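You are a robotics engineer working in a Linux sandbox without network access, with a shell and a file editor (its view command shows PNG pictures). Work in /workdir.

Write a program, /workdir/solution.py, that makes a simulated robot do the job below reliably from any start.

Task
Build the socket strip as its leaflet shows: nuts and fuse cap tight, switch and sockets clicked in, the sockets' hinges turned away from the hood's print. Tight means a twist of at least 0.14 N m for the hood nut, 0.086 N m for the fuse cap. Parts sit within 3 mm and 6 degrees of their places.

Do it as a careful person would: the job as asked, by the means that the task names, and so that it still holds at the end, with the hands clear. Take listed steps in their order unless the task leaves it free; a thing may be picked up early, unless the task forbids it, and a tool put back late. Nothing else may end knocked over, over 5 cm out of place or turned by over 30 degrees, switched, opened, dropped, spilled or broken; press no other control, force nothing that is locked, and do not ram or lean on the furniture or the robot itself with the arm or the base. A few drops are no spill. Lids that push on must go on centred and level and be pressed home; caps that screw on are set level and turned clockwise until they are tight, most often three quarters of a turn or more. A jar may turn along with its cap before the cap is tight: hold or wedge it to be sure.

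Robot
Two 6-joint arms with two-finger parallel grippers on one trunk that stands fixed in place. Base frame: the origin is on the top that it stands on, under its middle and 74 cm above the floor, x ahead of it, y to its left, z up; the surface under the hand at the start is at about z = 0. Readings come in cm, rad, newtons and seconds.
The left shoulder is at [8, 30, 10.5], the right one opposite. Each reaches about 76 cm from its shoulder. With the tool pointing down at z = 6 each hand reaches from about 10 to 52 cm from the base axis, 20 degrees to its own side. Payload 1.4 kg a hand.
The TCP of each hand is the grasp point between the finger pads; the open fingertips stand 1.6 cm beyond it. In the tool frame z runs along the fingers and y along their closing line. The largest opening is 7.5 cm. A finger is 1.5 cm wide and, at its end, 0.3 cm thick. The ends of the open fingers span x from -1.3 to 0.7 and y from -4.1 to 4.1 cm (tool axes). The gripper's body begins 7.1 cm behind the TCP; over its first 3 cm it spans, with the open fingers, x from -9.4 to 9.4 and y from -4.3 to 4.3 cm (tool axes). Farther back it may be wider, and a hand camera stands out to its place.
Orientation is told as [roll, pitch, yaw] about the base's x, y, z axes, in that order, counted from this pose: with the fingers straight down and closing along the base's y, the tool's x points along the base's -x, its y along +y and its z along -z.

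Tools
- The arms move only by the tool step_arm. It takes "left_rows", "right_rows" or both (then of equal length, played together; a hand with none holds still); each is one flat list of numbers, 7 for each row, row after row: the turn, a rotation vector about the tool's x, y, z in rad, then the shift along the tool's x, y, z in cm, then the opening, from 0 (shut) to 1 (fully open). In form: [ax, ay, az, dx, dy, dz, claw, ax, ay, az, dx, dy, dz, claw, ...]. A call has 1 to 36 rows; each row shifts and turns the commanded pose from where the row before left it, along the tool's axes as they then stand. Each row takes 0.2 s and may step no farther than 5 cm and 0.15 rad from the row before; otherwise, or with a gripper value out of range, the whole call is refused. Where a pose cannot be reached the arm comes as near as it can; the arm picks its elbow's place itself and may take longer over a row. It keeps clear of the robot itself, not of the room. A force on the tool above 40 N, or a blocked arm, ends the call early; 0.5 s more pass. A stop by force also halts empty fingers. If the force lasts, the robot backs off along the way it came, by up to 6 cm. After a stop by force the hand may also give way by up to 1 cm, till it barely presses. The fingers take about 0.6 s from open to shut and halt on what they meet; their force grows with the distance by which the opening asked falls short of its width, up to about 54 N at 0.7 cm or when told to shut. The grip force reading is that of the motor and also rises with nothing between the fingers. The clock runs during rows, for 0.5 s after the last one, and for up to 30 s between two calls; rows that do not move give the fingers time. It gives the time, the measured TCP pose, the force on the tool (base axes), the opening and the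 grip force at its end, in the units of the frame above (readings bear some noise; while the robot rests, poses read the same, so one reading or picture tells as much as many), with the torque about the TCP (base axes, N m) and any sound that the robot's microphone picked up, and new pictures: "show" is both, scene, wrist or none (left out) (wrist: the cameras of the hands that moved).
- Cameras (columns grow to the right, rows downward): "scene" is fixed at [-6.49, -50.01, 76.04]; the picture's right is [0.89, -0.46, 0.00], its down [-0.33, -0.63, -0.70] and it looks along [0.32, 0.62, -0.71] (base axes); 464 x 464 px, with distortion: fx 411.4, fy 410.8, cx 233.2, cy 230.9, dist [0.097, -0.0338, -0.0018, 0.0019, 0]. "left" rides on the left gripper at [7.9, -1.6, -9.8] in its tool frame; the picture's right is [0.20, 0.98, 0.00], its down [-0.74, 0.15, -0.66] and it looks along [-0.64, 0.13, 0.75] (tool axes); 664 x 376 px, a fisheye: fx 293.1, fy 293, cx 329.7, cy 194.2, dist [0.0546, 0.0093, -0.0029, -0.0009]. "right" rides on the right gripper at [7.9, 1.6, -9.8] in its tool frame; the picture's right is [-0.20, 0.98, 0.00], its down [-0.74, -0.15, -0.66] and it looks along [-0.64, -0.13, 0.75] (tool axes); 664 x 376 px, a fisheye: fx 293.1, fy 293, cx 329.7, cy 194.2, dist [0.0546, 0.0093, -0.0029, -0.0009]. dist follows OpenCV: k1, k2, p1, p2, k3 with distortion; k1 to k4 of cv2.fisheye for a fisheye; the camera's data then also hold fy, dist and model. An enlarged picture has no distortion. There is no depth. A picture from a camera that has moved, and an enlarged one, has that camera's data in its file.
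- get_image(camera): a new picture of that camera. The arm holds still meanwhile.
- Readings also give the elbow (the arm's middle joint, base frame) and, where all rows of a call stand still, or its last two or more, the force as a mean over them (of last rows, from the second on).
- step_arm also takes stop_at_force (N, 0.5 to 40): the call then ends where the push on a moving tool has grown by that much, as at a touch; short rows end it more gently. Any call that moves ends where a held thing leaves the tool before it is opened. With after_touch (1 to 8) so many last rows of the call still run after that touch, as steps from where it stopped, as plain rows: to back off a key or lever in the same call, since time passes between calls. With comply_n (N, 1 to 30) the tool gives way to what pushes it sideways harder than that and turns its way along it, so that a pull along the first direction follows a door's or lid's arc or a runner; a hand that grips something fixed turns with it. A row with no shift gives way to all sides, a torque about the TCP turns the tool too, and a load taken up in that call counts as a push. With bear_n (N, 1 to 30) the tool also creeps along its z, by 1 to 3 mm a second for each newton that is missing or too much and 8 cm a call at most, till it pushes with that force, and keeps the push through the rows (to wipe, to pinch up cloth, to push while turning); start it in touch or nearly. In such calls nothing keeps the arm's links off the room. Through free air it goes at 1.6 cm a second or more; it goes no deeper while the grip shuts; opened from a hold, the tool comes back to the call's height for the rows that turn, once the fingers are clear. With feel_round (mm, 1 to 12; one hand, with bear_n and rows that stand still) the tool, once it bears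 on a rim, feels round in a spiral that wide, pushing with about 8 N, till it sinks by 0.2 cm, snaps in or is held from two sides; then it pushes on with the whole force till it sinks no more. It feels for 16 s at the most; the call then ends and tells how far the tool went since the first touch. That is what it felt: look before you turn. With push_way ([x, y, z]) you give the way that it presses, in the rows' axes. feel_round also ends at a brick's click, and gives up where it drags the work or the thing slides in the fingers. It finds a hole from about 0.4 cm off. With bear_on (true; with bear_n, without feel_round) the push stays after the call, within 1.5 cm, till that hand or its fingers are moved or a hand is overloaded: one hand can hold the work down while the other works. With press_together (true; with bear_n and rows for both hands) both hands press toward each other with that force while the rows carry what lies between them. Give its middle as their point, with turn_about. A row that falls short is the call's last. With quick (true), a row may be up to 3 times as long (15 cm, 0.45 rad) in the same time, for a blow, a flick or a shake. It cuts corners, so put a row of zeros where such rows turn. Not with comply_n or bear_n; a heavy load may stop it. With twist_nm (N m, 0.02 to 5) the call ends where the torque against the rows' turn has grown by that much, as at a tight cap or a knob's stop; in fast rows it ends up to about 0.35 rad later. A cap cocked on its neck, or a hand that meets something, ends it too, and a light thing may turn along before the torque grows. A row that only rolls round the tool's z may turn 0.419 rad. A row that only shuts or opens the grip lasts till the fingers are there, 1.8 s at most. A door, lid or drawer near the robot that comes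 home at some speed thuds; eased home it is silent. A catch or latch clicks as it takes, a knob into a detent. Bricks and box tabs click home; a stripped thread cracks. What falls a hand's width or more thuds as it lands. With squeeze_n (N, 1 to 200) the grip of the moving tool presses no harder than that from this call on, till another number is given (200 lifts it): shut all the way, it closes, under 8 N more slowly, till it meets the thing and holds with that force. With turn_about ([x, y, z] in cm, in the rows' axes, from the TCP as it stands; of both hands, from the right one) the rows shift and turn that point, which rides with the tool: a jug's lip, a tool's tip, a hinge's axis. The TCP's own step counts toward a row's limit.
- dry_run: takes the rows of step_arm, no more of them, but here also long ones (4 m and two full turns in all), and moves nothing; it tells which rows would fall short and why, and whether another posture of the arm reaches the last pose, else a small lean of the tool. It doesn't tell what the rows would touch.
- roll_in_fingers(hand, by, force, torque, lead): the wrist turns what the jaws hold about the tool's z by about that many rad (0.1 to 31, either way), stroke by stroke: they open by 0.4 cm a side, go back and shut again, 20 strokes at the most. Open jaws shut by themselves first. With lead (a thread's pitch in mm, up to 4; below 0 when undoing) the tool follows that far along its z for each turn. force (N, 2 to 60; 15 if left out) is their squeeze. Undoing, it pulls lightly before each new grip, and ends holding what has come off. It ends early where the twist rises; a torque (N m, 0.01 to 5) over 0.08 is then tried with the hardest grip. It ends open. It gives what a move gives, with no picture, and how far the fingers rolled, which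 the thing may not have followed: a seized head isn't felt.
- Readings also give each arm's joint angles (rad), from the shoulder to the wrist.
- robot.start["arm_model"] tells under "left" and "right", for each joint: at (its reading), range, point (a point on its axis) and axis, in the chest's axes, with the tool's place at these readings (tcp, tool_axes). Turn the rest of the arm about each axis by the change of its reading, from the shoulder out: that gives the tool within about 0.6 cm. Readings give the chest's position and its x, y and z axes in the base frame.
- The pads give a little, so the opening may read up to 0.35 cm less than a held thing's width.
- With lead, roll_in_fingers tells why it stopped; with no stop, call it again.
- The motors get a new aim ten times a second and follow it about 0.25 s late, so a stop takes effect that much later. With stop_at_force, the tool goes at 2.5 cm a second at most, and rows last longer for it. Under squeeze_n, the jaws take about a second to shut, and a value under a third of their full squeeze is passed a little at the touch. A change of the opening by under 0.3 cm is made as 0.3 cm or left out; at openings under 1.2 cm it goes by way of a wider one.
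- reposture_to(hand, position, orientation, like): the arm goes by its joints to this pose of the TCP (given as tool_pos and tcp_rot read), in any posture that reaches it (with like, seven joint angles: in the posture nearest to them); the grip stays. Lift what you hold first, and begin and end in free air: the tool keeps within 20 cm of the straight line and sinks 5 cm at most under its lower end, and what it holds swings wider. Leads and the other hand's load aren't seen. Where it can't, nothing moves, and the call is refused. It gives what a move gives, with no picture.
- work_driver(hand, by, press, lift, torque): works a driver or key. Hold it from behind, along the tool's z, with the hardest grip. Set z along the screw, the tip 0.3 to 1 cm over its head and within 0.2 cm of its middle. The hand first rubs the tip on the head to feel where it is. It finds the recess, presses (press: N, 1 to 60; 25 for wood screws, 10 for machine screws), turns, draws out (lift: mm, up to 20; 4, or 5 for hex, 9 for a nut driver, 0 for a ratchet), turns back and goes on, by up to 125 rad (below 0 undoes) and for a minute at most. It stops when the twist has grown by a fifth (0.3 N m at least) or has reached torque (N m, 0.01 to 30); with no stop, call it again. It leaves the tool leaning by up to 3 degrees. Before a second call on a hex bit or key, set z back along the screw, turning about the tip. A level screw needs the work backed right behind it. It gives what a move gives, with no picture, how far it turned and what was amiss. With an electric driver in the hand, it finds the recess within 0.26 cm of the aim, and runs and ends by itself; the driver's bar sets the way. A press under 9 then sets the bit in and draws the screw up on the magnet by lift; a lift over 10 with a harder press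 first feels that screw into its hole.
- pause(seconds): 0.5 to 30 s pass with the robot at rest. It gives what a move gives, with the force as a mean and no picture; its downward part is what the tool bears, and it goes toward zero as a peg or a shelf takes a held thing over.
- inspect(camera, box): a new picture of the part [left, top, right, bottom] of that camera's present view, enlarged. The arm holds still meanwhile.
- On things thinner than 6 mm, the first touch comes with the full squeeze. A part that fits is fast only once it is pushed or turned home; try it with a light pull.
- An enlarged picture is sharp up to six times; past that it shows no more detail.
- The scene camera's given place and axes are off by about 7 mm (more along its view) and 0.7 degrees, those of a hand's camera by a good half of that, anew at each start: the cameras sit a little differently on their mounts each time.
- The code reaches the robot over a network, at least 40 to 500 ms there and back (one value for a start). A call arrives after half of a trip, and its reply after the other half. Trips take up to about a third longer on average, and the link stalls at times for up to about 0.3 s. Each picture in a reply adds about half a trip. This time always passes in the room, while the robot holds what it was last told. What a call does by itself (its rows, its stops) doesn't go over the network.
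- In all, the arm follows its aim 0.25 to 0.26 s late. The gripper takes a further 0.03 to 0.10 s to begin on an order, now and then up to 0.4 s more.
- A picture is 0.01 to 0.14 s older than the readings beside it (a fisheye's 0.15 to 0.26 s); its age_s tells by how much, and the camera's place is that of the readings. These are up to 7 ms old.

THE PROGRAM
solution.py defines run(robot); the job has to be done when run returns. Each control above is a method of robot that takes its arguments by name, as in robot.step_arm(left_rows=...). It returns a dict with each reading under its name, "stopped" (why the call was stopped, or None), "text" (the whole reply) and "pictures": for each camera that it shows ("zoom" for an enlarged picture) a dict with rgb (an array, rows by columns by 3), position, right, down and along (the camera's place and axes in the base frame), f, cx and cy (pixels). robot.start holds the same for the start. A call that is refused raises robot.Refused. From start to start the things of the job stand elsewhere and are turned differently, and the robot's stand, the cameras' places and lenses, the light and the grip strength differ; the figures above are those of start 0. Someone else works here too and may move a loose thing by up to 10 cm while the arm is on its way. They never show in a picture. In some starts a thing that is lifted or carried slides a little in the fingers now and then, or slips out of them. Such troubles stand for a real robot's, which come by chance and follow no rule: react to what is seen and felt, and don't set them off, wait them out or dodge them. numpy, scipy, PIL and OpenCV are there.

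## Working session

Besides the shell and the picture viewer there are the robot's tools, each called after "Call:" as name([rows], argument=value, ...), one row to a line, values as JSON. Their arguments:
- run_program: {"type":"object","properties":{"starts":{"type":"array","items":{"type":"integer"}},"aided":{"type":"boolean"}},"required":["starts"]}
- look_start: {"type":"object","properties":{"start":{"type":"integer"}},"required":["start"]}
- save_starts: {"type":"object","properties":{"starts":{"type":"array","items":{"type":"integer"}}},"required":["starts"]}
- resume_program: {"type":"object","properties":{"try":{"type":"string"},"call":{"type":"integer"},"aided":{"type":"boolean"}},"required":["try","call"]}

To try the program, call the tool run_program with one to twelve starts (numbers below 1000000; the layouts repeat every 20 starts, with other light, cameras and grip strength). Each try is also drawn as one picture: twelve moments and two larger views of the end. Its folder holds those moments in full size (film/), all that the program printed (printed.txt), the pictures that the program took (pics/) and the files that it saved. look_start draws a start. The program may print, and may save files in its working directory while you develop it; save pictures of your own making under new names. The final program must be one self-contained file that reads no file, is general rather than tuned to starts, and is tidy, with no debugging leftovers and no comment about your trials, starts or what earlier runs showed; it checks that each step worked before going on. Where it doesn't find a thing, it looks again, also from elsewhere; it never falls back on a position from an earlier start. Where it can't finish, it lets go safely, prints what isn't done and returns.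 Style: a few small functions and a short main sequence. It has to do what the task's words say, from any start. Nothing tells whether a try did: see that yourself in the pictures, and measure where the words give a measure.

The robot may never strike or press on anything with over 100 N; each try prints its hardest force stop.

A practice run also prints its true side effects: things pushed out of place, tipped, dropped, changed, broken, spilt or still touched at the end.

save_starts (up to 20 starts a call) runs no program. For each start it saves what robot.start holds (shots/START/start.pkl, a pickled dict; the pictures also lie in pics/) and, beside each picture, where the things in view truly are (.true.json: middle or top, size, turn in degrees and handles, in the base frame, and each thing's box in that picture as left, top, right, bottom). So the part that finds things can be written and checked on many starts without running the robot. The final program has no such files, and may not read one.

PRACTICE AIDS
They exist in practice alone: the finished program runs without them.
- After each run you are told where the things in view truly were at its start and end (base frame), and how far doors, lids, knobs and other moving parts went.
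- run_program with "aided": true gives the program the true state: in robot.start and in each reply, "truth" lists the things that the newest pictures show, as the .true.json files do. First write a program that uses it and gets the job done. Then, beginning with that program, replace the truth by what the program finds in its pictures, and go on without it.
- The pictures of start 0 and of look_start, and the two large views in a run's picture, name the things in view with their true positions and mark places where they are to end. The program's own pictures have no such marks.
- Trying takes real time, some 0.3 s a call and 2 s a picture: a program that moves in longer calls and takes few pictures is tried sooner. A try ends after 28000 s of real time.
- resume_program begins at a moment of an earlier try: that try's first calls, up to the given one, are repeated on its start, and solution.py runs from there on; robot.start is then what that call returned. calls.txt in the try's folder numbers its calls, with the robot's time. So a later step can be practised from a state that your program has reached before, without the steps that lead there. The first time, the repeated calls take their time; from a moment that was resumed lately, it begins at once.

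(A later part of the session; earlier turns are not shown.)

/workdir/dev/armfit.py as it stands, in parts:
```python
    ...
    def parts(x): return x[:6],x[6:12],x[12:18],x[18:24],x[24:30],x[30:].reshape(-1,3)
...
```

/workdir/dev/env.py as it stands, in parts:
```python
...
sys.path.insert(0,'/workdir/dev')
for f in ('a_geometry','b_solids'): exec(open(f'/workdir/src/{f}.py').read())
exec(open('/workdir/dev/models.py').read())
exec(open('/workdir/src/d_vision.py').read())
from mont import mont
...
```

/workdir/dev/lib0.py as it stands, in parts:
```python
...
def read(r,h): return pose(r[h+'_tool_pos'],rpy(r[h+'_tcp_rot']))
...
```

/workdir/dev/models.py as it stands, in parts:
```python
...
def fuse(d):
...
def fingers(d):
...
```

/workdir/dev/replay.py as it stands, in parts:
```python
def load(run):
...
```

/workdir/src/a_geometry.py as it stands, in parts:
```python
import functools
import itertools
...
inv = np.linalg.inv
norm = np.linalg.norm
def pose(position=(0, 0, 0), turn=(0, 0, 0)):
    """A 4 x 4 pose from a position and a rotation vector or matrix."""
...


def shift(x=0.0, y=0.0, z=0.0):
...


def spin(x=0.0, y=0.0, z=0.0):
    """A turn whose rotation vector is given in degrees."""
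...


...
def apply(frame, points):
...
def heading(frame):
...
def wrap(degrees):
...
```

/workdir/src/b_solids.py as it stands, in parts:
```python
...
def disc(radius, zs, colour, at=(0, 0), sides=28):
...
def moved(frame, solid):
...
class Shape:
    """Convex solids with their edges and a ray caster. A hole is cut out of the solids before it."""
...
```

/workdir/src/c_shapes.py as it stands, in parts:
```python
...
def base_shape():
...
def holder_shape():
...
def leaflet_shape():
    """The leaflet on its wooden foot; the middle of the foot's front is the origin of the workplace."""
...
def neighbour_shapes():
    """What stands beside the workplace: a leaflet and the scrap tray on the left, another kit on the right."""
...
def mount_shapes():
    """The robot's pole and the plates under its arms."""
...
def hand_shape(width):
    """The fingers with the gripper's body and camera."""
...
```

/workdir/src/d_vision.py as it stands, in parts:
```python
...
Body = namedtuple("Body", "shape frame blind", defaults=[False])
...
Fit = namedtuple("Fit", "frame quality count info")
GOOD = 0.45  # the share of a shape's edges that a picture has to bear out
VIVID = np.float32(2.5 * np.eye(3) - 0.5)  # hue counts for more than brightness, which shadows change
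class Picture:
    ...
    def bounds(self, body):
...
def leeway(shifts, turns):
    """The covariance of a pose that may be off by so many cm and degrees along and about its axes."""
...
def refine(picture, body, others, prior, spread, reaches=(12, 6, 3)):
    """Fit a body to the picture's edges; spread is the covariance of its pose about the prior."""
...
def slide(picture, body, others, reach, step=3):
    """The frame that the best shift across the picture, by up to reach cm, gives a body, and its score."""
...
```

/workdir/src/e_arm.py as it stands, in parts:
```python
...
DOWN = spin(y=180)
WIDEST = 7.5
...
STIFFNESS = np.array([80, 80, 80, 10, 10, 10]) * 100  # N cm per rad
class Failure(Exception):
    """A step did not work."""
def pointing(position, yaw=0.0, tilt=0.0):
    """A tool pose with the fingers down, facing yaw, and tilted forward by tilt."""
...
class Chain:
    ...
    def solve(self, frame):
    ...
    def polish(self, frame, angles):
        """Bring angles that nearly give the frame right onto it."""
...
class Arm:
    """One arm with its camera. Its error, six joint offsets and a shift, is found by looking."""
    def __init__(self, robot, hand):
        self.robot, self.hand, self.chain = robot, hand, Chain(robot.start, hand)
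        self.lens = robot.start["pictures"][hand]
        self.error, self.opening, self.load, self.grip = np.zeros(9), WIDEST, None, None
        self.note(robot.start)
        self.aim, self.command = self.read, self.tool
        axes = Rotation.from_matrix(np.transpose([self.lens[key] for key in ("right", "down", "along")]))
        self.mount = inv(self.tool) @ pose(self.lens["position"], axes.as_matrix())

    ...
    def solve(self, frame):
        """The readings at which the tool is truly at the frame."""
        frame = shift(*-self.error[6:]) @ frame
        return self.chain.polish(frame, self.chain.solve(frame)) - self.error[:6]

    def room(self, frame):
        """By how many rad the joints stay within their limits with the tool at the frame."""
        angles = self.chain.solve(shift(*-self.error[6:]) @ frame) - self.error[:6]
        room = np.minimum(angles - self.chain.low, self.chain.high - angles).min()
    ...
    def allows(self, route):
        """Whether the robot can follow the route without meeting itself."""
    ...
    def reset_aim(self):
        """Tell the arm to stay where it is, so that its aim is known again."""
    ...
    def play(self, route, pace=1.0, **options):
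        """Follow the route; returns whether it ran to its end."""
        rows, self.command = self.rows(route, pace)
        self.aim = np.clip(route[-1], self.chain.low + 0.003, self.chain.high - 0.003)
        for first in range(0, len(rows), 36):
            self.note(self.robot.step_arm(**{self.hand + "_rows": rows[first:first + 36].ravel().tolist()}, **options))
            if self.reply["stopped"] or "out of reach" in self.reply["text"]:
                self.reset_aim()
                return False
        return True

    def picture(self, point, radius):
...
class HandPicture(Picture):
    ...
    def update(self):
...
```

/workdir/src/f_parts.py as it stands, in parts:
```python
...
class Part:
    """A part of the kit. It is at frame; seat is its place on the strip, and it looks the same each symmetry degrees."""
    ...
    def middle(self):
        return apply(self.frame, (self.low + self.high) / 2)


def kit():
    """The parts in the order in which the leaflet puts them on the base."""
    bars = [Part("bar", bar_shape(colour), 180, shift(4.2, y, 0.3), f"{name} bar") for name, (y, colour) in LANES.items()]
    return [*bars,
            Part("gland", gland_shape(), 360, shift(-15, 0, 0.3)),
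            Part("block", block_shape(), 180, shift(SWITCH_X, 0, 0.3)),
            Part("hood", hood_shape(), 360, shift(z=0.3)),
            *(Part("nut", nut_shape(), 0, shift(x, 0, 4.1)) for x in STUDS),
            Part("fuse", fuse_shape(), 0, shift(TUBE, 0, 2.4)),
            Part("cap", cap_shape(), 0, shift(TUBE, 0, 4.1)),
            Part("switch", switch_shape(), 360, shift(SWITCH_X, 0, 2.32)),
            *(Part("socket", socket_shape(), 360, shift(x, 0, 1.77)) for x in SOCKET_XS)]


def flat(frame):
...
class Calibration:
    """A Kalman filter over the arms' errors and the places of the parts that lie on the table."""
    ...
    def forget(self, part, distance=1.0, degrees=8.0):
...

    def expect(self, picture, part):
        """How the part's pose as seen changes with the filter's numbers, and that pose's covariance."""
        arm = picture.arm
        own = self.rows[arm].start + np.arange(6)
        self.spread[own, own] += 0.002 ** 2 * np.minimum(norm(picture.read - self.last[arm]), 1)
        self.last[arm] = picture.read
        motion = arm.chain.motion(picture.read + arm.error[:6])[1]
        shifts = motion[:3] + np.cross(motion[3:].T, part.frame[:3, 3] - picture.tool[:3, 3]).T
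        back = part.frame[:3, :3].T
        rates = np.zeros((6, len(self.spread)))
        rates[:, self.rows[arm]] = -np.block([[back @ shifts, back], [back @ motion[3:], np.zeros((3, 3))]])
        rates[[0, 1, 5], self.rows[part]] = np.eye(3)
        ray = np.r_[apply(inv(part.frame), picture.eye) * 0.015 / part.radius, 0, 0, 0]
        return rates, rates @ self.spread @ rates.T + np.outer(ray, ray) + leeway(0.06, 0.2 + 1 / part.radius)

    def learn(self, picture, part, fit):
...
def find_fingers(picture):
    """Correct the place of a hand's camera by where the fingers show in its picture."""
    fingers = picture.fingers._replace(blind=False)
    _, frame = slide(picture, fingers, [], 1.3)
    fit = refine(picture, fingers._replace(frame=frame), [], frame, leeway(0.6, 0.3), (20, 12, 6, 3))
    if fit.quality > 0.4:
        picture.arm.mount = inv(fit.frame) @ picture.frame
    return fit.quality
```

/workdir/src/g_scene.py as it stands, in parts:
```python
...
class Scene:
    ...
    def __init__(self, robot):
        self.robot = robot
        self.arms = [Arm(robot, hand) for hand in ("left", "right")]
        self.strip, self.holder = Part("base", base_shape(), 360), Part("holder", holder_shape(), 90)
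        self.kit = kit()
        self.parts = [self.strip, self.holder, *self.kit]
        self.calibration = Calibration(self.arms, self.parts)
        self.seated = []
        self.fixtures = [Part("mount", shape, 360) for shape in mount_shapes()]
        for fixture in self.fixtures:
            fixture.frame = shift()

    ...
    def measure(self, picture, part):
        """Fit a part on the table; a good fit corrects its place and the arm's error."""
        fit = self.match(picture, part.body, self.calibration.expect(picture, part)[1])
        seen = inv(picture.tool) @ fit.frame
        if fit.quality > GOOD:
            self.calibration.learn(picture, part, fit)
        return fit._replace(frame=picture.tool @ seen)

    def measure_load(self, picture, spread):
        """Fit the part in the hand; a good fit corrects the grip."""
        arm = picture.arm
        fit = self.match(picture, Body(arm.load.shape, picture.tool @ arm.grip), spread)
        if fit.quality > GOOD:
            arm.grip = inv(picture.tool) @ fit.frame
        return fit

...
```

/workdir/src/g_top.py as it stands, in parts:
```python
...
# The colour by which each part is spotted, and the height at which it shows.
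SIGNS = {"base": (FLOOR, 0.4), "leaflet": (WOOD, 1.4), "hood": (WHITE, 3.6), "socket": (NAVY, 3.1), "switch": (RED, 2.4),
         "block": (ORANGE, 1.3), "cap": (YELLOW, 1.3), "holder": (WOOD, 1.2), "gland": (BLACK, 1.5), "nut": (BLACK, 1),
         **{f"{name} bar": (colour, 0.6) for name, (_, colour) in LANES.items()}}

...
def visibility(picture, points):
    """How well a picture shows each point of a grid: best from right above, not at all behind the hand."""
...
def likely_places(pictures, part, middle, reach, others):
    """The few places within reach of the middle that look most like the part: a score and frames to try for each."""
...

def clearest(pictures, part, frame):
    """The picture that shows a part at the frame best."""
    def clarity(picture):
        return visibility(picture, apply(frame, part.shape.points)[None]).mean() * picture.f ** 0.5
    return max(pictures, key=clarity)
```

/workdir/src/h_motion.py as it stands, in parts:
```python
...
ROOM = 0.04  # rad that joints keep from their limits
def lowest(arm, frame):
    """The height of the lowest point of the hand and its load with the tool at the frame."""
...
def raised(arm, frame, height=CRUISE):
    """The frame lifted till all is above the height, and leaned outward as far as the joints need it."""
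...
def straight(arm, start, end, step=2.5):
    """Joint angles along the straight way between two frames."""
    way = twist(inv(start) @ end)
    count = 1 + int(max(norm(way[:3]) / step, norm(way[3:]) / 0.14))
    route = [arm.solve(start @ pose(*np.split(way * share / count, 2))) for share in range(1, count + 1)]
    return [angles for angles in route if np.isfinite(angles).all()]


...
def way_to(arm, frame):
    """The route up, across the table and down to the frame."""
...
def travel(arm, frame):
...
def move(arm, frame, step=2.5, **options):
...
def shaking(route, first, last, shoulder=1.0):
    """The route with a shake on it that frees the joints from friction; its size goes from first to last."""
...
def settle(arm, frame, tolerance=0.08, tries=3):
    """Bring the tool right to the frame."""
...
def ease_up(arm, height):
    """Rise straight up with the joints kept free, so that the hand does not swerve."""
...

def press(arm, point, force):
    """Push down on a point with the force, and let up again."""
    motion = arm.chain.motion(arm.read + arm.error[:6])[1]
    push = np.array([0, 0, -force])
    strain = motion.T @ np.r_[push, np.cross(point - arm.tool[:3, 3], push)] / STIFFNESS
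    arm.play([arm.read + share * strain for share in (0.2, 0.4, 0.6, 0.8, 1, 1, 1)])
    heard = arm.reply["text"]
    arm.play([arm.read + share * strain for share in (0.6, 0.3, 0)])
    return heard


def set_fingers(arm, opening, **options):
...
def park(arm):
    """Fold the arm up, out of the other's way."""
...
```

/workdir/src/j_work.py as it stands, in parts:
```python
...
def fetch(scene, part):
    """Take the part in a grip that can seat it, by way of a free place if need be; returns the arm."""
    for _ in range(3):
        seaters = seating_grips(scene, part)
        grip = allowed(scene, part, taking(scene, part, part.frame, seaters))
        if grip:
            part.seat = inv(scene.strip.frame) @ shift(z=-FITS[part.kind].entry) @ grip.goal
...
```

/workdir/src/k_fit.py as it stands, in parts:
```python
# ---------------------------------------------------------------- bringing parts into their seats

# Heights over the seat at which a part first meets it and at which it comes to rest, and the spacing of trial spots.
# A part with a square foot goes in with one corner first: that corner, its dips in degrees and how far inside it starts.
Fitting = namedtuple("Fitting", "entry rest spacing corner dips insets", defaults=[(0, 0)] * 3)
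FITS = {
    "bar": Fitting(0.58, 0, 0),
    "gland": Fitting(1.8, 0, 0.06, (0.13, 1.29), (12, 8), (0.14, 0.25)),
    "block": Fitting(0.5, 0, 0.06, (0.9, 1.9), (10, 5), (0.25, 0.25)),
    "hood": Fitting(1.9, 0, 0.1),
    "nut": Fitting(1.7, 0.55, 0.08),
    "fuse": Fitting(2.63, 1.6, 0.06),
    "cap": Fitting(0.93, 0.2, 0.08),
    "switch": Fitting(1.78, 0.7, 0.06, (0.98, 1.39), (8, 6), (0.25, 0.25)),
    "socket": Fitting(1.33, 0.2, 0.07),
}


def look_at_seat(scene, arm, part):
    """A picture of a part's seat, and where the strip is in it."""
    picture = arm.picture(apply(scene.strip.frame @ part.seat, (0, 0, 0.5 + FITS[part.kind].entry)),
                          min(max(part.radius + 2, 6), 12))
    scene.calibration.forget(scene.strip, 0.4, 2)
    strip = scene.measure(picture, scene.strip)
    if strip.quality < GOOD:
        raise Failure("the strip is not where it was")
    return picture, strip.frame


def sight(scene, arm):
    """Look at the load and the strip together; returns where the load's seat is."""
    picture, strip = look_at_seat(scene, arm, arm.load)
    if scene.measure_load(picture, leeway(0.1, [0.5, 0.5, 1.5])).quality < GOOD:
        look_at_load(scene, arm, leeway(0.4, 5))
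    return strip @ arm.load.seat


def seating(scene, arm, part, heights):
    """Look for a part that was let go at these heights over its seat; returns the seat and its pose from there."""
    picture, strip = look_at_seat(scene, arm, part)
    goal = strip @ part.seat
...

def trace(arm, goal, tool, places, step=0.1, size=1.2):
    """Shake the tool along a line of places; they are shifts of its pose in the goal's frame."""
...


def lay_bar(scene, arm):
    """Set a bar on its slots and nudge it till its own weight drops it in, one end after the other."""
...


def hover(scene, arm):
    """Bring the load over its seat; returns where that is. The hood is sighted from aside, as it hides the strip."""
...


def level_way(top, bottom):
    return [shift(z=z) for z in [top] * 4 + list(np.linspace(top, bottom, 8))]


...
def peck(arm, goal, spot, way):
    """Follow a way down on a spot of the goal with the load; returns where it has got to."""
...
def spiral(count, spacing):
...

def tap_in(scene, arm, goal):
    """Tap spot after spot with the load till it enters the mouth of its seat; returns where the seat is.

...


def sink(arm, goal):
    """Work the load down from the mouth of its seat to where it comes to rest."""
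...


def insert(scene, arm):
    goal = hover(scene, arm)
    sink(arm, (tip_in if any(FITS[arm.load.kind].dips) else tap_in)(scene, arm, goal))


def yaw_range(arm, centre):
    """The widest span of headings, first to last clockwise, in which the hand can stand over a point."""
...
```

```bash
cd /workdir && cp -r src dev/old/src_ctx6 && cd src && mv g_scene.py h_scene.py && mv h_motion.py i_motion.py && mv i_plan.py j_plan.py && mv j_work.py l_work.py && mv k_fit.py m_fit.py && cd .. && python3 - <<'E'
def sub(f,a,b):
    f='src/'+f; s=open(f).read(); assert a in s,(f,a); open(f,'w').write(s.replace(a,b))
sub('a_geometry.py','import functools','import contextlib\nimport functools')
sub('d_vision.py','GOOD = 0.45  # the share of a shape\'s edges that a picture has to bear out','FAIR, GOOD, SURE = 0.3, 0.45, 0.58  # shares of a shape\'s edges that a picture bears out')
sub('e_arm.py','''        self.error, self.opening, self.load, self.grip = np.zeros(9), WIDEST, None, None
''','''        self.error, self.opening, self.load, self.grip = np.zeros(9), WIDEST, None, None
        self.snags = []  # the postures in which it has been blocked
''')
sub('e_arm.py','''        frame = shift(*-self.error[6:]) @ frame
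        return self.chain.polish(frame, self.chain.solve(frame)) - self.error[:6]
''','''        frame = shift(*-self.error[6:]) @ frame
        angles = self.chain.solve(frame)
        if np.isnan(angles).any():
            raise Failure(f"the {self.hand} arm is too short")
        return self.chain.polish(frame, angles) - self.error[:6]
''')
sub('e_arm.py','''            if self.reply["stopped"] or "out of reach" in self.reply["text"]:
''','''            if self.reply["stopped"] or "out of reach" in self.reply["text"]:
                if "blocked" in self.reply["text"] or "out of reach" in self.reply["text"]:
                    self.snags.append(self.read)
''')
sub('f_parts.py','shift(TUBE, 0, 4.1)','shift(TUBE, 0, 4.27)')
sub('f_parts.py','0.002 ** 2','0.003 ** 2')
sub('f_parts.py','''        return apply(self.frame, (self.low + self.high) / 2)
''','''        return apply(self.frame, (self.low + self.high) / 2)

    def is_near(self, frame, distance, degrees):
        turn, period = heading(inv(self.frame) @ frame), self.symmetry or 1
        return norm((frame - self.frame)[:2, 3]) < distance and abs((turn + period / 2) % period - period / 2) < degrees
''')
sub('f_parts.py','''    if fit.quality > 0.4:
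        picture.arm.mount = inv(fit.frame) @ picture.frame
    return fit.quality''','''    if fit.quality > GOOD:
        picture.arm.mount = inv(fit.frame) @ picture.frame
    return fit.quality > GOOD''')
sub('g_top.py','"hood": (WHITE, 3.6), "socket": (NAVY, 3.1), "switch": (RED, 2.4),\n         ','"hood": (WHITE, 3.6), "strip": (WHITE, 3.9),\n         "socket": (NAVY, 3.1), "switch": (RED, 2.4), ')
sub('g_top.py','"cap": (YELLOW, 1.3), "holder"','"cap": (YELLOW, 1.3),\n         "holder"')
sub('i_motion.py','''    route = [arm.solve(start @ pose(*np.split(way * share / count, 2))) for share in range(1, count + 1)]
    return [angles for angles in route if np.isfinite(angles).all()]
''','''    frames = [start @ pose(*np.split(way * share / count, 2)) for share in range(1, count)]
    return [*(arm.solve(frame) for frame in frames if arm.room(frame) > -1), arm.solve(end)]
''')
sub('i_motion.py','''def press(arm, point, force):
    """Push down on a point with the force, and let up again."""
    motion = arm.chain.motion(arm.read + arm.error[:6])[1]
    push = np.array([0, 0, -force])
    strain = motion.T @ np.r_[push, np.cross(point - arm.tool[:3, 3], push)] / STIFFNESS
    arm.play([arm.read + share * strain for share in (0.2, 0.4, 0.6, 0.8, 1, 1, 1)])
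    heard = arm.reply["text"]
    arm.play([arm.read + share * strain for share in (0.6, 0.3, 0)])
    return heard
''','''def pushing(arm, angles, force):
    """The aim that makes the soft joints push the tool down with the force while they stand at the angles."""
    return angles - force * arm.chain.motion(angles + arm.error[:6])[1][2] / STIFFNESS


def press(arm, force):
    """Push straight down with the force, and let up again."""
    arm.play([pushing(arm, arm.read, share * force) for share in (0.2, 0.4, 0.6, 0.8, 1, 1, 1)])
    arm.play([pushing(arm, arm.read, share * force) for share in (0.6, 0.3, 0)])
''')
E
cat > src/h_scene.py <<'E'
# ---------------------------------------------------------------- what is known of the workplace


def best(fits):
    return max(fits, key=lambda fit: fit.quality)


class Scene:
    """The arms and the parts. Parts that are seated become one shape with the strip."""

    def __init__(self, robot):
        self.robot = robot
        self.arms = [Arm(robot, hand) for hand in ("left", "right")]
        self.strip, self.holder = Part("base", base_shape(), 360), Part("holder", holder_shape(), 90)
        self.leaflet, self.kit = Part("leaflet", leaflet_shape(), 360), kit()
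        self.parts = [self.strip, self.leaflet, self.holder, *self.kit]
        self.calibration = Calibration(self.arms, self.parts)
        self.seated, self.fixtures = [], []
        self.add_fixtures(mount_shapes(), shift())

    def add_fixtures(self, shapes, frame):
        for shape in shapes:
            self.fixtures.append(Part("fixture", shape, 360))
            self.fixtures[-1].frame = frame

    def lying(self, but=None):
        """The parts that are known to be on the table."""
        held = [arm.load for arm in self.arms]
        return [part for part in self.parts if part.frame is not None and part is not but and part not in held]

    def obstacles(self, but):
        return self.lying(but) + self.fixtures

    def seat(self, part):
        self.seated.append(part)
        part.frame = None
        solids = [moved(each.seat, solid) for each in self.seated for solid in each.shape.solids]
        self.strip.shape = Shape(solids + base_shape().solids)
        if part.kind == "hood":
            self.strip.name = "strip"

    def around(self, picture, body):
        """The bodies that may hide a body in the picture, or show behind it."""
        arm = picture.arm
        bodies = [part.body for part in self.lying()]
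        if arm.load:
            bodies.append(Body(arm.load.shape, picture.tool @ arm.grip))
        low, high = picture.bounds(body)
        near = [picture.fingers]
        for other in bodies:
            first, last = picture.bounds(other)
            if other.shape is not body.shape and (first < high).all() and (last > low).all():
                near.append(other)
        return near

    def match(self, picture, body, spread):
        """Fit a body whose pose has this covariance: roughly first if it may be far off."""
        others, prior = self.around(picture, body), body.frame
        reach = min(2.5 * np.sqrt(np.diag(spread)[:3].max()), np.ptp(body.shape.points, axis=0).max() / 2 + 0.3, 4)
        if reach > 0.6:
            body = body._replace(frame=slide(picture, body, others, reach)[1])
        return refine(picture, body, others, prior, spread, (20, 12, 6, 3))

    def measure(self, picture, part, least=GOOD):
        """Fit a part where it is thought to be; a good fit corrects its place and the arm's error."""
        fit = self.match(picture, part.body, self.calibration.expect(picture, part)[1])
        seen = inv(picture.tool) @ fit.frame
        if fit.quality > least:
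            self.calibration.learn(picture, part, fit)
        return fit._replace(frame=picture.tool @ seen)

    def spot(self, pictures, part, middle, reach):
        """The best fit of a part that stands on the table within reach of the middle, and how well it stands out."""
        found = [(0, Fit(None, 0, 0, None))]
        for score, frames in likely_places(pictures, part, middle[:2], reach, self.obstacles(but=part)):
            picture = clearest(pictures, part, frames[0])
            doubt = np.degrees(self.calibration.doubt(picture.arm))
            spread = leeway([0.5, 0.5, 0.12 + 0.3 * doubt], [1 + doubt, 1 + doubt, 10 if part.radius < 4 else 3])
            fit = best(self.match(picture, Body(part.shape, frame), spread) for frame in frames)
            found.append((score + fit.quality * (fit.count > 15), fit))
        return max(found, key=lambda pair: pair[0])[1]

    def place(self, part, frame, pictures):
        """Take a part to stand at about the frame, and measure it in the pictures that show it."""
        part.frame = flat(frame)
        self.calibration.forget(part, 3, 10)
        for picture in sorted(pictures, key=lambda picture: -clarity(picture, part, part.frame))[:8]:
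            if (visibility(picture, apply(part.frame, part.shape.points)[None]) > 0.1).mean() > 0.75:
                self.measure(picture, part)
                for each in pictures:
                    each.update()
        if part is self.holder:
            self.fuse.frame = part.frame @ shift(z=0.4)
E
python3 - <<'E'
def sub(f,a,b):
    f='/workdir/src/'+f; s=open(f).read(); assert a in s,(f,a); open(f,'w').write(s.replace(a,b))
sub('h_scene.py','and how well it stands out."""','"""')
sub('h_scene.py','of the middle, """','of the middle."""')
sub('h_scene.py','''        self.parts = [self.strip''','''        self.fuse = next(part for part in self.kit if part.kind == "fuse")
        self.parts = [self.strip''')
sub('g_top.py','''def clearest(pictures, part, frame):
    """The picture that shows a part at the frame best."""
    def clarity(picture):
        return visibility(picture, apply(frame, part.shape.points)[None]).mean() * picture.f ** 0.5
    return max(pictures, key=clarity)
''','''def clarity(picture, part, frame):
    """How well a picture would show the part at the frame."""
    return visibility(picture, apply(frame, part.shape.points)[None]).mean()
''')
sub('h_scene.py','picture = clearest(pictures, part, frames[0])','picture = max(pictures, key=lambda picture: clarity(picture, part, frames[0]))')
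sub('f_parts.py','''    def expect(self, picture, part):''','''    def doubt(self, arm):
        """By how many rad an arm's hand may be turned from where it is thought to be."""
        rates = np.c_[arm.chain.motion(arm.read)[1][3:], np.zeros((3, 3))]
        return np.sqrt(np.trace(rates @ self.spread[self.rows[arm], self.rows[arm]] @ rates.T) / 2)

    def expect(self, picture, part):''')
E
cat > src/k_search.py <<'E'
# ---------------------------------------------------------------- finding things

# The order in which parts are looked for: those that could be taken for others come first.
SEARCH_ORDER = ["hood", "socket", "switch", "block", "cap", "holder", "bar", "nut", "gland"]
WORK_AREA = (-26, 2.5), np.array([26, 34.5])  # its middle, from the leaflet's foot, and half its size


def viewpoints(scene, point, earlier):
    """Arms and tool poses for looking at a point on the table: the steepest first, and not where pictures were taken."""
    options = []
    arms = [arm for arm in scene.arms if arm.load] or scene.arms
    for arm, yaw, back in itertools.product(arms, range(0, 360, 30), (0, 8, 16)):
        tool = pointing((*point[:2], 14), yaw) @ shift(x=back)
        if 17 < norm((tool[:3, 3] - arm.chain.foot)[:2]) < 54:
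            with contextlib.suppress(Failure):
                tool = raised(arm, tool, 12.5)
                eye = tool @ arm.mount
                across, down, depth = apply(inv(eye), (*point[:2], 0))
                cost = norm((eye[:3, 3] - (*point[:2], 0))[:2]) + 30 * norm([across / depth, down / depth + 0.45])
                cost += sum(max(12 - norm(picture.eye - eye[:3, 3]), 0) for picture in earlier) * 3
                options.append((cost + 2 * norm(arm.solve(tool) - arm.read), arm, tool))
    return [option[1:] for option in sorted(options, key=lambda option: option[0])]


def view(scene, point, earlier=()):
    """A list with a wide picture of a point on the table; it is empty if no hand can get there."""
    for arm, tool in viewpoints(scene, point, earlier)[:12]:
        if clearance(scene, arm.load, tool, WIDEST) == 1 and can_reach(scene, arm, tool):
            if not arm.load:
                arm.opening = WIDEST
            travel(arm, tool)
            return [arm.picture(apply(arm.tool @ arm.mount, (0, 0, 10)), 1000)]
    return []


def work_spots(scene):
    """Points from which the whole work area can be overlooked, in an order that spares the arms' ways."""
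    rows = [[(x, y, 0) for x in (-40, -24, -8)][::way] for y, way in ((25, 1), (1, -1), (-23, 1))]
    return list(apply(scene.leaflet.frame, np.vstack(rows)))


def find_workplace(scene):
    """Find the base and the leaflet behind it; returns the pictures that this took."""
    pictures = []
    for y in (40, 18, -4, -26, 7, 29, 51, 18):
        pictures += view(scene, (33, y), pictures)
        if len(pictures) >= 3:
            fit = best(scene.spot([picture], scene.strip, picture.tool[:3, 3], 22) for picture in pictures)
            if fit.quality > SURE:
                scene.place(scene.strip, fit.frame, pictures)
                fit = scene.spot(pictures, scene.leaflet, scene.strip.middle + (22, 0, 0), 15)
                if fit.quality > FAIR:
                    scene.leaflet.frame = flat(fit.frame)
                    return pictures
    raise Failure("the base and its leaflet are not to be seen")


def survey(scene):
    """Look over the work area and note where the parts are."""
    for arm in scene.arms:
        arm.reset_aim()
        park(arm)
        if not any(find_fingers(arm.picture(arm.tool[:3, 3], radius)) for radius in (5.6, 7, 4.8)):
            raise Failure(f"the {arm.hand} camera does not show its fingers")
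    pictures = find_workplace(scene)
    scene.add_fixtures(neighbour_shapes(), scene.leaflet.frame)
    for point in work_spots(scene)[::-1]:
        pictures += view(scene, point)
    scene.place(scene.strip, scene.strip.frame, pictures)
    middle = apply(scene.leaflet.frame, (*WORK_AREA[0], 0))
    for kind in SEARCH_ORDER:
        for part in [part for part in scene.parts if part.kind == kind]:
            fit = scene.spot(pictures, part, middle, WORK_AREA[1])
            if fit.quality > FAIR + 0.07:
                scene.place(part, fit.frame, pictures)


def search(scene, part):
    """Find a part that is not where it was: look round that place first, and then all over the work area."""
    part = scene.holder if part is scene.fuse else part
    near = [] if part.frame is None else [part.middle] * 3
    pictures = []
    for point in near + work_spots(scene) * 2:
        pictures += view(scene, point, pictures)
        fit = scene.spot(pictures[-3:], part, point, 14) if pictures else None
        if fit and fit.quality > (SURE if part.radius > 9 else GOOD):
            return scene.place(part, fit.frame, pictures[-3:])
    raise Failure(f"the {part.name} is not to be seen")


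def confirm(scene, arm, part):
    """Look closely at a part under the hand; returns whether it lies as it was thought to, and else finds it."""
    in_holder = part is scene.fuse and part.frame[2, 3] < 1
    part = scene.holder if in_holder else part
    picture = arm.picture(part.middle, max(part.radius + 1.5, 4.5))
    scene.calibration.forget(part, 0.4, 4)
    fit = scene.match(picture, part.body, scene.calibration.expect(picture, part)[1])
    if part.frame[2, 3] < 0.2:
        rival = scene.spot([picture], part, part.middle, max(part.radius, 2.5))
        if rival.quality > max(fit.quality + 0.015, GOOD) and not part.is_near(rival.frame, 1, 15):
            scene.place(part, rival.frame, [picture])
            return False
    if fit.quality < FAIR + 0.07:
        search(scene, part)
        return False
    scene.measure(picture, part, FAIR)
    if in_holder:
        scene.fuse.frame = part.frame @ shift(z=0.4)
    return True
E
cat > src/j_plan.py <<'E'
# ---------------------------------------------------------------- choosing an arm and a grip

# In a part's frame: where the fingertips go, which way the tool faces, and the part's width between the fingers.
Hold = namedtuple("Hold", "tips yaw width")
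HOLDS = {
    "bar": [Hold((0, 0, 0.3), yaw, 0.6) for yaw in (0, 180)],
    "gland": [Hold((-2.05, 0, 0.7), 0, 2.77), Hold((-1.5, 0, 0.75), 180, 2.77)],
    "block": [Hold((0, 0, 0.7), yaw, 1.8 if yaw % 180 else 3.8) for yaw in range(0, 360, 90)],
    "hood": [Hold((0, 0, 1.6), yaw, 6) for yaw in (0, 180)],
    "nut": [Hold((0, 0, 0.3), yaw, 2.14) for yaw in range(0, 360, 30)],
    "fuse": [Hold((0, 0, 2.1), yaw, 0.6) for yaw in range(0, 360, 30)],
    "cap": [Hold((0, 0, 0.6), yaw, 1.94) for yaw in range(0, 360, 30)],
    "switch": [Hold((0, 0, 1.35), yaw, 3.3) for yaw in (0, 180)],
    "socket": [Hold((0, 0, 2.95), yaw, 4.35) for yaw in (90, 270)],
}
TILTS, LEANS = (0, 10, 20, 30, 40, -15, -30), (0, 8, -8, 16, -16)
# The hand comes to a part with a lean to one side, which the part takes on as the fingers close; a tilt stays.
Grip = namedtuple("Grip", "cost arm hold tilt lean gape goal", defaults=[0, 0, None, None])


def tool_for(hold, tilt=0, lean=0):
    """The tool's pose in the part's frame, tilted about the fingers' closing line and leaned to a side."""
    rise = np.abs(np.sin(np.radians([tilt, lean]))) @ [0.5, hold.width / 3 * (hold.tips[2] < 1)]
    return shift(z=rise) @ pointing(hold.tips, hold.yaw, tilt) @ spin(x=lean) @ shift(z=-FINGERTIP)


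def clearance(scene, part, tool, width):
    """The gap, up to 1 cm, between the hand and everything but the part."""
    hand = hand_shape(round(width, 1))
    gap = min(1, 3 * apply(tool, hand.points)[:, 2].min())
    for other in scene.obstacles(but=part):
        if other.shape.gap(apply(inv(other.frame), tool[None, :3, 3]), 17) < 17:
            gap = other.shape.gap(apply(inv(other.frame) @ tool, hand.wire), gap)
            gap = hand.gap(apply(inv(tool) @ other.frame, other.shape.points), gap)
    return gap


def risk(scene, arm, part, tool, width, rise=2.5):
    """How undesirable it is to have the hand there and rise from there: infinite if it cannot be."""
    room = arm.room(tool)
    room = min(room, arm.room(shift(z=rise) @ tool)) if room > ROOM else 0
    gap = clearance(scene, part, tool, width) if room > ROOM else 0
    if gap < 0.05:
        return np.inf
    snags = sum(np.exp(-norm(arm.solve(tool) - snag) ** 2 / 0.15) for snag in arm.snags)
    cramped = max(15 - norm((tool[:3, 3] - arm.chain.foot)[:2]), 0) / 2
    return 0.15 / room + 10 * (1 - gap) ** 3 + 20 * snags + cramped


def ranked(grips):
    return sorted((grip for grip in grips if grip.cost < np.inf), key=lambda grip: grip.cost)


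def taking(scene, part, start, grips, most=8):
    """The best of the grips that can be had with the part at the start; among others the fingers open less."""
    found = []
    leans = LEANS if part.symmetry else [0]
    for grip in ranked(grip._replace(cost=grip.cost + (lean / 6) ** 2, lean=lean) for grip in grips for lean in leans):
        if len(found) >= most and grip.cost > found[most - 1].cost:
            break
        for spare, extra in ((1.4, 0), (0.7, 2)):
            gape = min(grip.hold.width + spare, WIDEST)
            cost = risk(scene, grip.arm, part, start @ tool_for(grip.hold, grip.tilt, grip.lean), gape, 1.8)
            found = ranked([*found, grip._replace(cost=grip.cost + cost + extra, gape=gape)])
            if cost < 3:
                break
    return found[:most]


def leaving(scene, part, grip, goals):
    """The grip with the best of the goals for it to leave the part at."""
    tool = tool_for(grip.hold, grip.tilt)
    costs = [risk(scene, grip.arm, part, goal @ tool, grip.hold.width + 0.3) for goal in goals]
    return grip._replace(cost=grip.cost + min(costs), goal=goals[np.argmin(costs)])


def seating_grips(scene, part):
    """The grips with which the part can be brought to the mouth of its seat: upright, unless the part is round."""
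    mouth = shift(z=FITS[part.kind].entry) @ scene.strip.frame @ part.seat
    goals = [mouth @ spin(z=turn) for turn in range(0, 360, part.symmetry or 30)]
    holds, grips = HOLDS[part.kind], []
    for arm, tilt in itertools.product(scene.arms, [0] if part.symmetry else TILTS[:3]):
        if part.symmetry:
            grips += [leaving(scene, part, Grip(0, arm, hold), goals) for hold in holds]
        elif part.kind == "fuse" or len(yaw_span(arm, apply(mouth, (0, 0, 0.5)))) > 12:
            grip = leaving(scene, part, Grip((tilt / 8) ** 2, arm, holds[0], tilt), goals)
            grips += [grip._replace(hold=hold, goal=grip.goal @ spin(z=-hold.yaw)) for hold in holds]
    return ranked(grips)


def yaw_span(arm, point):
    """The longest run of headings, clockwise in steps of 10 degrees, in which the hand can stand over a point."""
    runs = itertools.groupby(range(360, -361, -10), lambda yaw: arm.room(pointing(point, yaw)) > 0.08)
    return max((list(yaws) for fine, yaws in runs if fine), key=len, default=[])


def free_places(scene, part):
    """Poses on the open table between the arms and the strip where the part would have room."""
    x, y = scene.strip.frame[:2, 3]
    spots = itertools.product(np.arange(17, x + 13, 2.0), np.arange(y - 28, y + 28, 2.0))
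    places = [shift(*spot) @ spin(z=turn) for spot in spots for turn in range(0, 360, 30)]
    outline = part.shape.points * [1, 1, 0] if part.radius > 4 else disc(part.radius, [0], MAT, sides=8).points
    outline = np.vstack([outline * share + [0, 0, 0.2] for share in (0, 0.3, 0.6, 1)])[::1 + len(outline) // 20]
    points = np.array([apply(place, outline) for place in places])
    room = np.full(len(places), 2.5)
    for other in scene.obstacles(but=part):
        local = apply(inv(other.frame), points)
        outside = np.maximum(other.low - local, local - other.high)[..., :2]
        room = np.minimum(room, norm(np.maximum(outside, 0), axis=2).min(1))
    return [place for place, gap in zip(places, room) if gap >= max(np.sort(room)[-200], 1)]


def relay_grips(scene, part, seating):
    """Grips that bring the part to a free place from which a seating grip can take it."""
    grips = [Grip((tilt / 15) ** 2, arm, hold, tilt) for arm in scene.arms for hold in HOLDS[part.kind] for tilt in TILTS]
    places, seating, found = free_places(scene, part), seating if part.symmetry else seating[:1], []
    ease = [max(grip.arm.room(place @ tool_for(grip.hold, grip.tilt)) for grip in seating) for place in places]
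    for grip in taking(scene, part, part.frame, grips):
        tool = tool_for(grip.hold, grip.tilt)
        merit = [min(room, grip.arm.room(place @ tool), 0.3) - 0.002 * norm((place - part.frame)[:2, 3])
                 for place, room in zip(places, ease)]
        goals = [places[index] for index in np.argsort(merit)[-12:]]
        goals = [goal for goal in goals if any(then.cost < seating[0].cost + 3 for then in taking(scene, part, goal, seating, 1))]
        found += [leaving(scene, part, grip, goals)] if goals else []
    return ranked(found)


def can_reach(scene, arm, tool):
    """Whether the arm can get to a pose without meeting the robot, once the other arm is out of the way."""
    for other in scene.arms:
        if other is not arm:
            park(other)
    with contextlib.suppress(Failure):
        return arm.allows(way_to(arm, tool))


def choose_grip(scene, part):
    """The grip to take a part with, and whether it can seat the part; if not, it has a free place as its goal."""
    seating = seating_grips(scene, part)
    options = [(grip, True) for grip in taking(scene, part, part.frame, seating)]
    if seating and part is not scene.fuse and (not options or options[0][0].cost > seating[0].cost + 6):
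        options += [(grip._replace(cost=grip.cost + seating[0].cost + 3), False) for grip in relay_grips(scene, part, seating)]
    for grip, direct in sorted(options, key=lambda option: option[0].cost):
        if can_reach(scene, grip.arm, part.frame @ tool_for(grip.hold, grip.tilt, grip.lean)):
            return grip, direct
    raise Failure(f"no hand can take the {part.name}")
E
cat > src/l_work.py <<'E'
# ---------------------------------------------------------------- picking and placing

SQUEEZE = {"fuse": 15, "hood": 30}
HARDEST = 200


def in_fingers(arm, along, turn):
    """The covariance of the load's pose: it can slide along the pads and turn about the closing line."""
    back = np.kron(np.eye(2), arm.grip[:3, :3].T)
    return back @ leeway([along, 0.07, 0.6 * along], [0.4, turn, 0.7]) @ back.T


def measure_load(scene, picture, along, turn):
    """Fit the part in the hand; a good fit corrects the grip."""
    arm = picture.arm
    fit = scene.match(picture, Body(arm.load.shape, picture.tool @ arm.grip), in_fingers(arm, along, turn))
    if fit.quality > GOOD:
        arm.grip = inv(picture.tool) @ fit.frame
    return fit.quality > GOOD


def look_at_load(scene, arm):
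    """Find how the load lies in the fingers, even if it has slid."""
    part = arm.load
    picture = arm.picture(apply(arm.tool @ arm.grip, (part.low + part.high) / 2), max(part.radius + 1.5, 4))
    return measure_load(scene, picture, 0.2, 1) or measure_load(scene, picture, 0.6, 10)


def grasp(arm, tool, width, squeeze):
    """Bring the open fingers round something that is so wide, and close them."""
    move(arm, shift(z=0.25) @ tool)
    settle(arm, tool, 0.12, 2)
    if norm((arm.tool - tool)[:3, 3]) > 0.5:
        arm.snags.append(arm.read)
        raise Failure(f"the {arm.hand} hand does not get to its grip")
    set_fingers(arm, 0, squeeze_n=squeeze)
    if abs(arm.width + 0.05 - width) > 0.4:
        set_fingers(arm, min(max(width, arm.width) + 1, WIDEST))
        raise Failure(f"the {arm.hand} fingers missed their grip")


def pick(scene, part, grip):
    """Take a part; returns False if it has turned out to lie elsewhere."""
    arm, tool = grip.arm, tool_for(grip.hold, grip.tilt, grip.lean)
    arm.opening = grip.gape
    travel(arm, raised(arm, part.frame @ tool, part.frame[2, 3] + part.high[2] + 1))
    if not confirm(scene, arm, part):
        return False
    grasp(arm, part.frame @ tool, grip.hold.width, SQUEEZE.get(part.kind, 45))
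    # The pads square the part up and centre it; the rest is as the hand has met it.
    ideal, met = inv(tool_for(grip.hold, grip.tilt)), inv(arm.tool) @ part.frame
    along, _, down = apply(met, grip.hold.tips) - apply(ideal, grip.hold.tips)
    arm.load, arm.grip = part, shift(along, 0, down) @ ideal
    if part is scene.fuse:
        ease_up(arm, 1.8)
    travel(arm, raised(arm, arm.tool))
    if not look_at_load(scene, arm):
        raise Failure(f"the {part.name} is not to be seen in the fingers")
    return True


def release(arm):
    """Open the fingers a little round the load."""
    part = arm.load
    part.frame, arm.load = arm.tool @ arm.grip, None
    arm.play([arm.read])
    set_fingers(arm, WIDEST if part.kind == "hood" else max(arm.width + 0.8, 1.3))


def let_go(arm):
    """Release the load and draw the fingers off it."""
    part = arm.load
    release(arm)
    ease_up(arm, apply(part.frame, part.shape.points)[:, 2].max() - lowest(arm, arm.tool) + 0.8)


def put_down(scene, arm, place):
    part = arm.load
    travel(arm, shift(z=1) @ place @ inv(arm.grip))
    arm.play(shaking(straight(arm, arm.tool, shift(z=-0.15) @ place @ inv(arm.grip), 0.2), 1.2, 0.6))
    let_go(arm)
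    part.frame = flat(part.frame)


def fetch(scene, part):
    """Take the part in a grip that can seat it, by way of a free place if need be; returns the arm."""
    for _ in range(6):
        for arm in scene.arms:
            if arm.load is part:
                return arm
        if part.frame is None:
            search(scene, part)
        grip, direct = choose_grip(scene, part)
        if direct:
            part.seat = inv(scene.strip.frame) @ shift(z=-FITS[part.kind].entry) @ grip.goal
        if pick(scene, part, grip) and not direct:
            put_down(scene, grip.arm, grip.goal)
    raise Failure(f"the {part.name} cannot be brought to hand")
E
python3 - <<'E'
def sub(f,a,b):
    f='/workdir/src/'+f; s=open(f).read(); assert a in s,(f,a); open(f,'w').write(s.replace(a,b))
s=open('/workdir/src/m_fit.py').read()
def cut(a,b): return s[s.index(a):s.index(b)]
new='''# ---------------------------------------------------------------- bringing parts into their seats

# Heights over the seat at which a part first meets it and at which it comes to rest, and the spacing of trial spots.
# A part with a square foot goes in with one corner first: that corner, its dips in degrees and how far inside it starts.
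Fitting = namedtuple("Fitting", "entry rest spacing corner dips insets", defaults=[(0, 0)] * 3)
FITS = {
    "bar": Fitting(0.58, 0, 0),
    "gland": Fitting(1.8, 0, 0.06, (0.13, 1.29), (12, 8), (0.14, 0.25)),
    "block": Fitting(0.5, 0, 0.06, (0.9, 1.9), (10, 5), (0.25, 0.25)),
    "hood": Fitting(1.9, 0, 0.1),
    "nut": Fitting(1.7, 0.6, 0.08),
    "fuse": Fitting(2.63, 1.6, 0.06),
    "cap": Fitting(0.76, 0.55, 0.055),
    "switch": Fitting(1.78, 0.7, 0.06, (0.98, 1.39), (8, 6), (0.25, 0.25)),
    "socket": Fitting(1.33, 0.2, 0.07),
}


def seat_picture(scene, arm, part):
    return arm.picture(apply(scene.strip.frame @ part.seat, (0, 0, 0.5 + FITS[part.kind].entry)),
                       min(max(part.radius + 2, 6), 12))


def look_at_seat(scene, arm, part, least=FAIR):
    """A picture of a part's seat, and where that is."""
    picture = seat_picture(scene, arm, part)
    scene.calibration.forget(scene.strip, 0.4, 2)
    strip = scene.measure(picture, scene.strip, least)
    if strip.quality < least:
        raise Failure("the strip is not where it was")
    return picture, strip.frame @ part.seat


def sight(scene, arm, least=FAIR):
    """Look at the load and the strip together; returns where the load's seat is."""
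    picture, goal = look_at_seat(scene, arm, arm.load, least)
    if not measure_load(scene, picture, 0.1, 0.7):
        look_at_load(scene, arm)
    return goal


def seating(scene, arm, part, heights):
    """Look for a part that was let go at these heights over its seat; returns the seat and its pose from there."""
    picture, goal = look_at_seat(scene, arm, part)
    fit = best(scene.match(picture, Body(part.shape, goal @ shift(z=z)), leeway([0.23, 0.2, 0.23], 3)) for z in heights)
    if fit.quality < FAIR:
        raise Failure(f"the {part.name} is not to be seen at its seat")
    part.frame = fit.frame
    return goal, inv(goal) @ fit.frame


'''+cut('def trace','def lay_bar')+'''def approach(scene, arm):
    """Carry the load to its seat; the hood stays to one side, as it would hide the strip."""
    part = arm.load
    over = shift(z=FITS[part.kind].entry + 1) @ scene.strip.frame @ part.seat @ inv(arm.grip)
    if part.kind == "hood":
        side = scene.strip.frame[:3, 1] * np.sign(scene.strip.frame[:3, 1] @ (arm.chain.foot - over[:3, 3]))
        over = raised(arm, shift(*8 * side) @ over, 6.7)
    travel(arm, over)


def hover(scene, arm):
    """Bring the load over its seat; returns where that is. In doubt, the strip is looked for from higher up."""
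    approach(scene, arm)
    try:
        goal = sight(scene, arm, SURE)
    except Failure:
        search(scene, scene.strip)
        approach(scene, arm)
        goal = sight(scene, arm)
    if arm.load.kind == "hood":
        move(arm, raised(arm, goal @ inv(arm.grip), 6.4))
        trace(arm, goal, inv(arm.grip), [(0, 0, 6), (0, 0, FITS["hood"].entry + 0.5)], 0.3)
    return goal


def is_fast(scene, arm):
    """Pull lightly at the load and set it back; returns whether the strip came along with it."""
    def height():
        picture = seat_picture(scene, arm, arm.load)
        strip = scene.match(picture, scene.strip.body, leeway([0.2, 0.2, 0.35], [2, 2, 1]))
        return (inv(strip.frame) @ picture.tool @ arm.grip)[2, 3]
    before, start = height(), arm.tool
    ease_up(arm, 0.9)
    gained = height() - before
    arm.play(shaking(straight(arm, arm.tool, shift(z=-0.1) @ start, 0.25), 1.2, 0.8))
    return gained < 0.3


'''+cut('def level_way','def tap_in')+'''def tap_round(arm, goal):
    """Tap spot after spot with the load; returns where the seat is, and whether the load went into its mouth.

    How far a small part is from the camera is seen poorly, so the height of its first touch corrects that."""
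    part, fit = arm.load, FITS[arm.load.kind]
    ray = (arm.tool @ arm.mount - arm.tool @ arm.grip)[:3, 3] * (part.radius < 2)
    drop, way = min(0.6 * (fit.entry - fit.rest), 0.33), level_way(fit.entry + 0.4, fit.entry - 0.75)
    for tries in range(13 if part.kind == "cap" else 8):
        error = peck(arm, goal, spiral(max(tries - 1, 0), fit.spacing), way)[2] - fit.entry
        if error < -(drop if tries else 1.5 * drop):
            return goal, True
        if ray.any() and (error > 0.1 or not tries):
            goal = shift(*ray * error / ray[2]) @ goal
    return goal, False


def tap_in(scene, arm, goal):
    """Get the load into the mouth of its seat; returns where that is. The cap is in once its thread holds it."""
    for _ in range(3):
        goal, entered = tap_round(arm, goal)
        if is_fast(scene, arm) if arm.load.kind == "cap" else entered:
            return goal
        goal = hover(scene, arm)
    raise Failure(f"the {arm.load.name} does not enter its seat")


'''+cut('def sink','def insert')+'''def insert(scene, arm):
    """Bring the load from wherever it is down into its seat."""
    goal = (tip_in if any(FITS[arm.load.kind].dips) else tap_in)(scene, arm, hover(scene, arm))
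    if arm.load.kind != "cap":
        sink(arm, goal)
'''
open('/workdir/src/m_fit.py','w').write(new)
bar=cut('def lay_bar','def hover').replace('            return True\n','            return\n').replace('    return False\n','    raise Failure(f"the {part.name} does not drop into its slots")\n')
open('/workdir/src/n_fasten.py','w').write('''# ---------------------------------------------------------------- the ways in which parts are fitted

TWIST = 0.2  # N m at which a nut or the cap is left
SNAP_FORCES = (34, 40, 44)


'''+bar+'''def set_in(scene, arm):
    """Fit a part that its own weight takes home."""
    part = arm.load
    insert(scene, arm)
    let_go(arm)
    _, off = seating(scene, arm, part, [0, 0.5])
    if norm(off[:2, 3]) > 0.3 or off[2, 3] > 0.3:
        raise Failure(f"the {part.name} has not gone home")


def set_hood(scene, arm):
    insert(scene, arm)
    scene.strip.frame = flat(arm.tool @ arm.grip @ inv(arm.load.seat))
    let_go(arm)


def stroke(arm, point, width, yaws):
    """Grip a knob at the point and turn it through the yaws, pressing down so that the strip cannot turn along.

    Returns whether the twist rose on the way."""
    now = np.mean(yaws) + wrap(heading(arm.tool @ DOWN) - np.mean(yaws))
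    back = np.linspace(now, yaws[0], 2 + int(abs(now - yaws[0]) / 8))
    arm.play([arm.solve(pointing(point, yaw)) for yaw in back] + shaking([arm.solve(pointing(point, yaws[0]))] * 5, 1.8, 0.6))
    set_fingers(arm, 0, squeeze_n=HARDEST)
    if abs(arm.width + 0.1 - width) > 0.4:
        raise Failure("the fingers missed the knob")
    route = [pushing(arm, arm.solve(pointing(point, yaw)), 22) for yaw in yaws]
    arm.play(route[:1] * 2)
    stopped = not arm.play(route, twist_nm=TWIST)
    arm.play([arm.read])
    set_fingers(arm, width + 1.2)
    return stopped


def screw_on(scene, arm):
    """Fit a nut or the cap: it is tight when it is down and the twist rises again at once in a slow stroke."""
    part, hold = arm.load, HOLDS[arm.load.kind][0]
    insert(scene, arm)
    release(arm)
    set_fingers(arm, hold.width + 1.2)
    stopped = False
    for count in range(24):
        if stopped or count % 4 == 0:
            goal, off = seating(scene, arm, part, [0, 0.4])
            point = apply(goal, (0, 0, hold.tips[2] + 0.1 + FINGERTIP))
            first, *_, last = yaw_span(arm, point)
        if not stopped or off[2, 3] > 0.3:
            stopped = stroke(arm, point, hold.width, np.arange(first, last, -7.5))
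        elif stopped := stroke(arm, point, hold.width, np.arange(50, -50, -3) + (first + last) / 2):
            return ease_up(arm, 2.3)
    raise Failure(f"the {part.name} does not get tight")


def snap(scene, arm):
    """Press the load home till it holds against a light pull."""
    for force in SNAP_FORCES:
        press(arm, force)
        if is_fast(scene, arm):
            return let_go(arm)
    raise Failure(f"the {arm.load.name} does not click in")


def snap_socket(scene, arm):
    insert(scene, arm)
    set_fingers(arm, 0, squeeze_n=HARDEST)
    snap(scene, arm)


def snap_switch(scene, arm):
    """The switch is carried by its rim, but pressed home by its top, with the fingertips on the rim."""
    part, yaw = arm.load, heading(arm.grip[:3, :3].T @ DOWN[:3, :3])
    insert(scene, arm)
    let_go(arm)
    goal, off = seating(scene, arm, part, [0.1, 0.6])
    grasp(arm, goal @ shift(z=max(off[2, 3], 0)) @ tool_for(Hold((0, 0, 2.1), yaw, 2.4)), 2.4, HARDEST)
    arm.load, arm.grip = part, inv(arm.tool) @ part.frame
    snap(scene, arm)


FITTERS = {"bar": lay_bar, "gland": set_in, "block": set_in, "hood": set_hood, "nut": screw_on, "fuse": set_in,
           "cap": screw_on, "switch": snap_switch, "socket": snap_socket}
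''')
open('/workdir/src/o_main.py','w').write('''# ---------------------------------------------------------------- the job


def take_stock(scene, part):
    """After a mishap: get the hands clear, and find the strip and a part that has left the fingers again."""
    for arm in scene.arms:
        if arm.load and arm.width < HOLDS[part.kind][0].width / 3:
            part.frame, arm.load = flat(arm.tool @ arm.grip), None
        if not arm.load and arm.opening < arm.width:
            set_fingers(arm, min(arm.width + 1, WIDEST))
        if lowest(arm, arm.tool) < 6:
            ease_up(arm, 1.5)
    search(scene, scene.strip)


def mount(scene, part):
    for attempt in range(5):
        try:
            if attempt:
                take_stock(scene, part)
            FITTERS[part.kind](scene, fetch(scene, part))
            return scene.seat(part)
        except (Failure, scene.robot.Refused) as failure:
            print(f"{part.name}: {failure}")
    raise Failure(f"the {part.name} could not be fitted")


def withdraw(scene):
    """Put down whatever is still held and fold the arms up."""
    for arm in scene.arms:
        with contextlib.suppress(Failure, scene.robot.Refused):
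            if arm.load:
                put_down(scene, arm, max(free_places(scene, arm.load), key=lambda place: arm.room(place @ inv(arm.grip))))
            park(arm)


def run(robot):
    scene = Scene(robot)
    try:
        survey(scene)
        for part in scene.kit:
            mount(scene, part)
        print("The socket strip is built.")
    except (Failure, robot.Refused) as failure:
        print(f"Stopped: {failure}. Not fitted:", ", ".join(part.name for part in scene.kit if part not in scene.seated))
    withdraw(scene)
''')
E
cat src/*.py | wc -l; python3 -c "import pyflakes" 2>&1 | tail -1
```

```text
1725
ModuleNotFoundError: No module named 'pyflakes'
```

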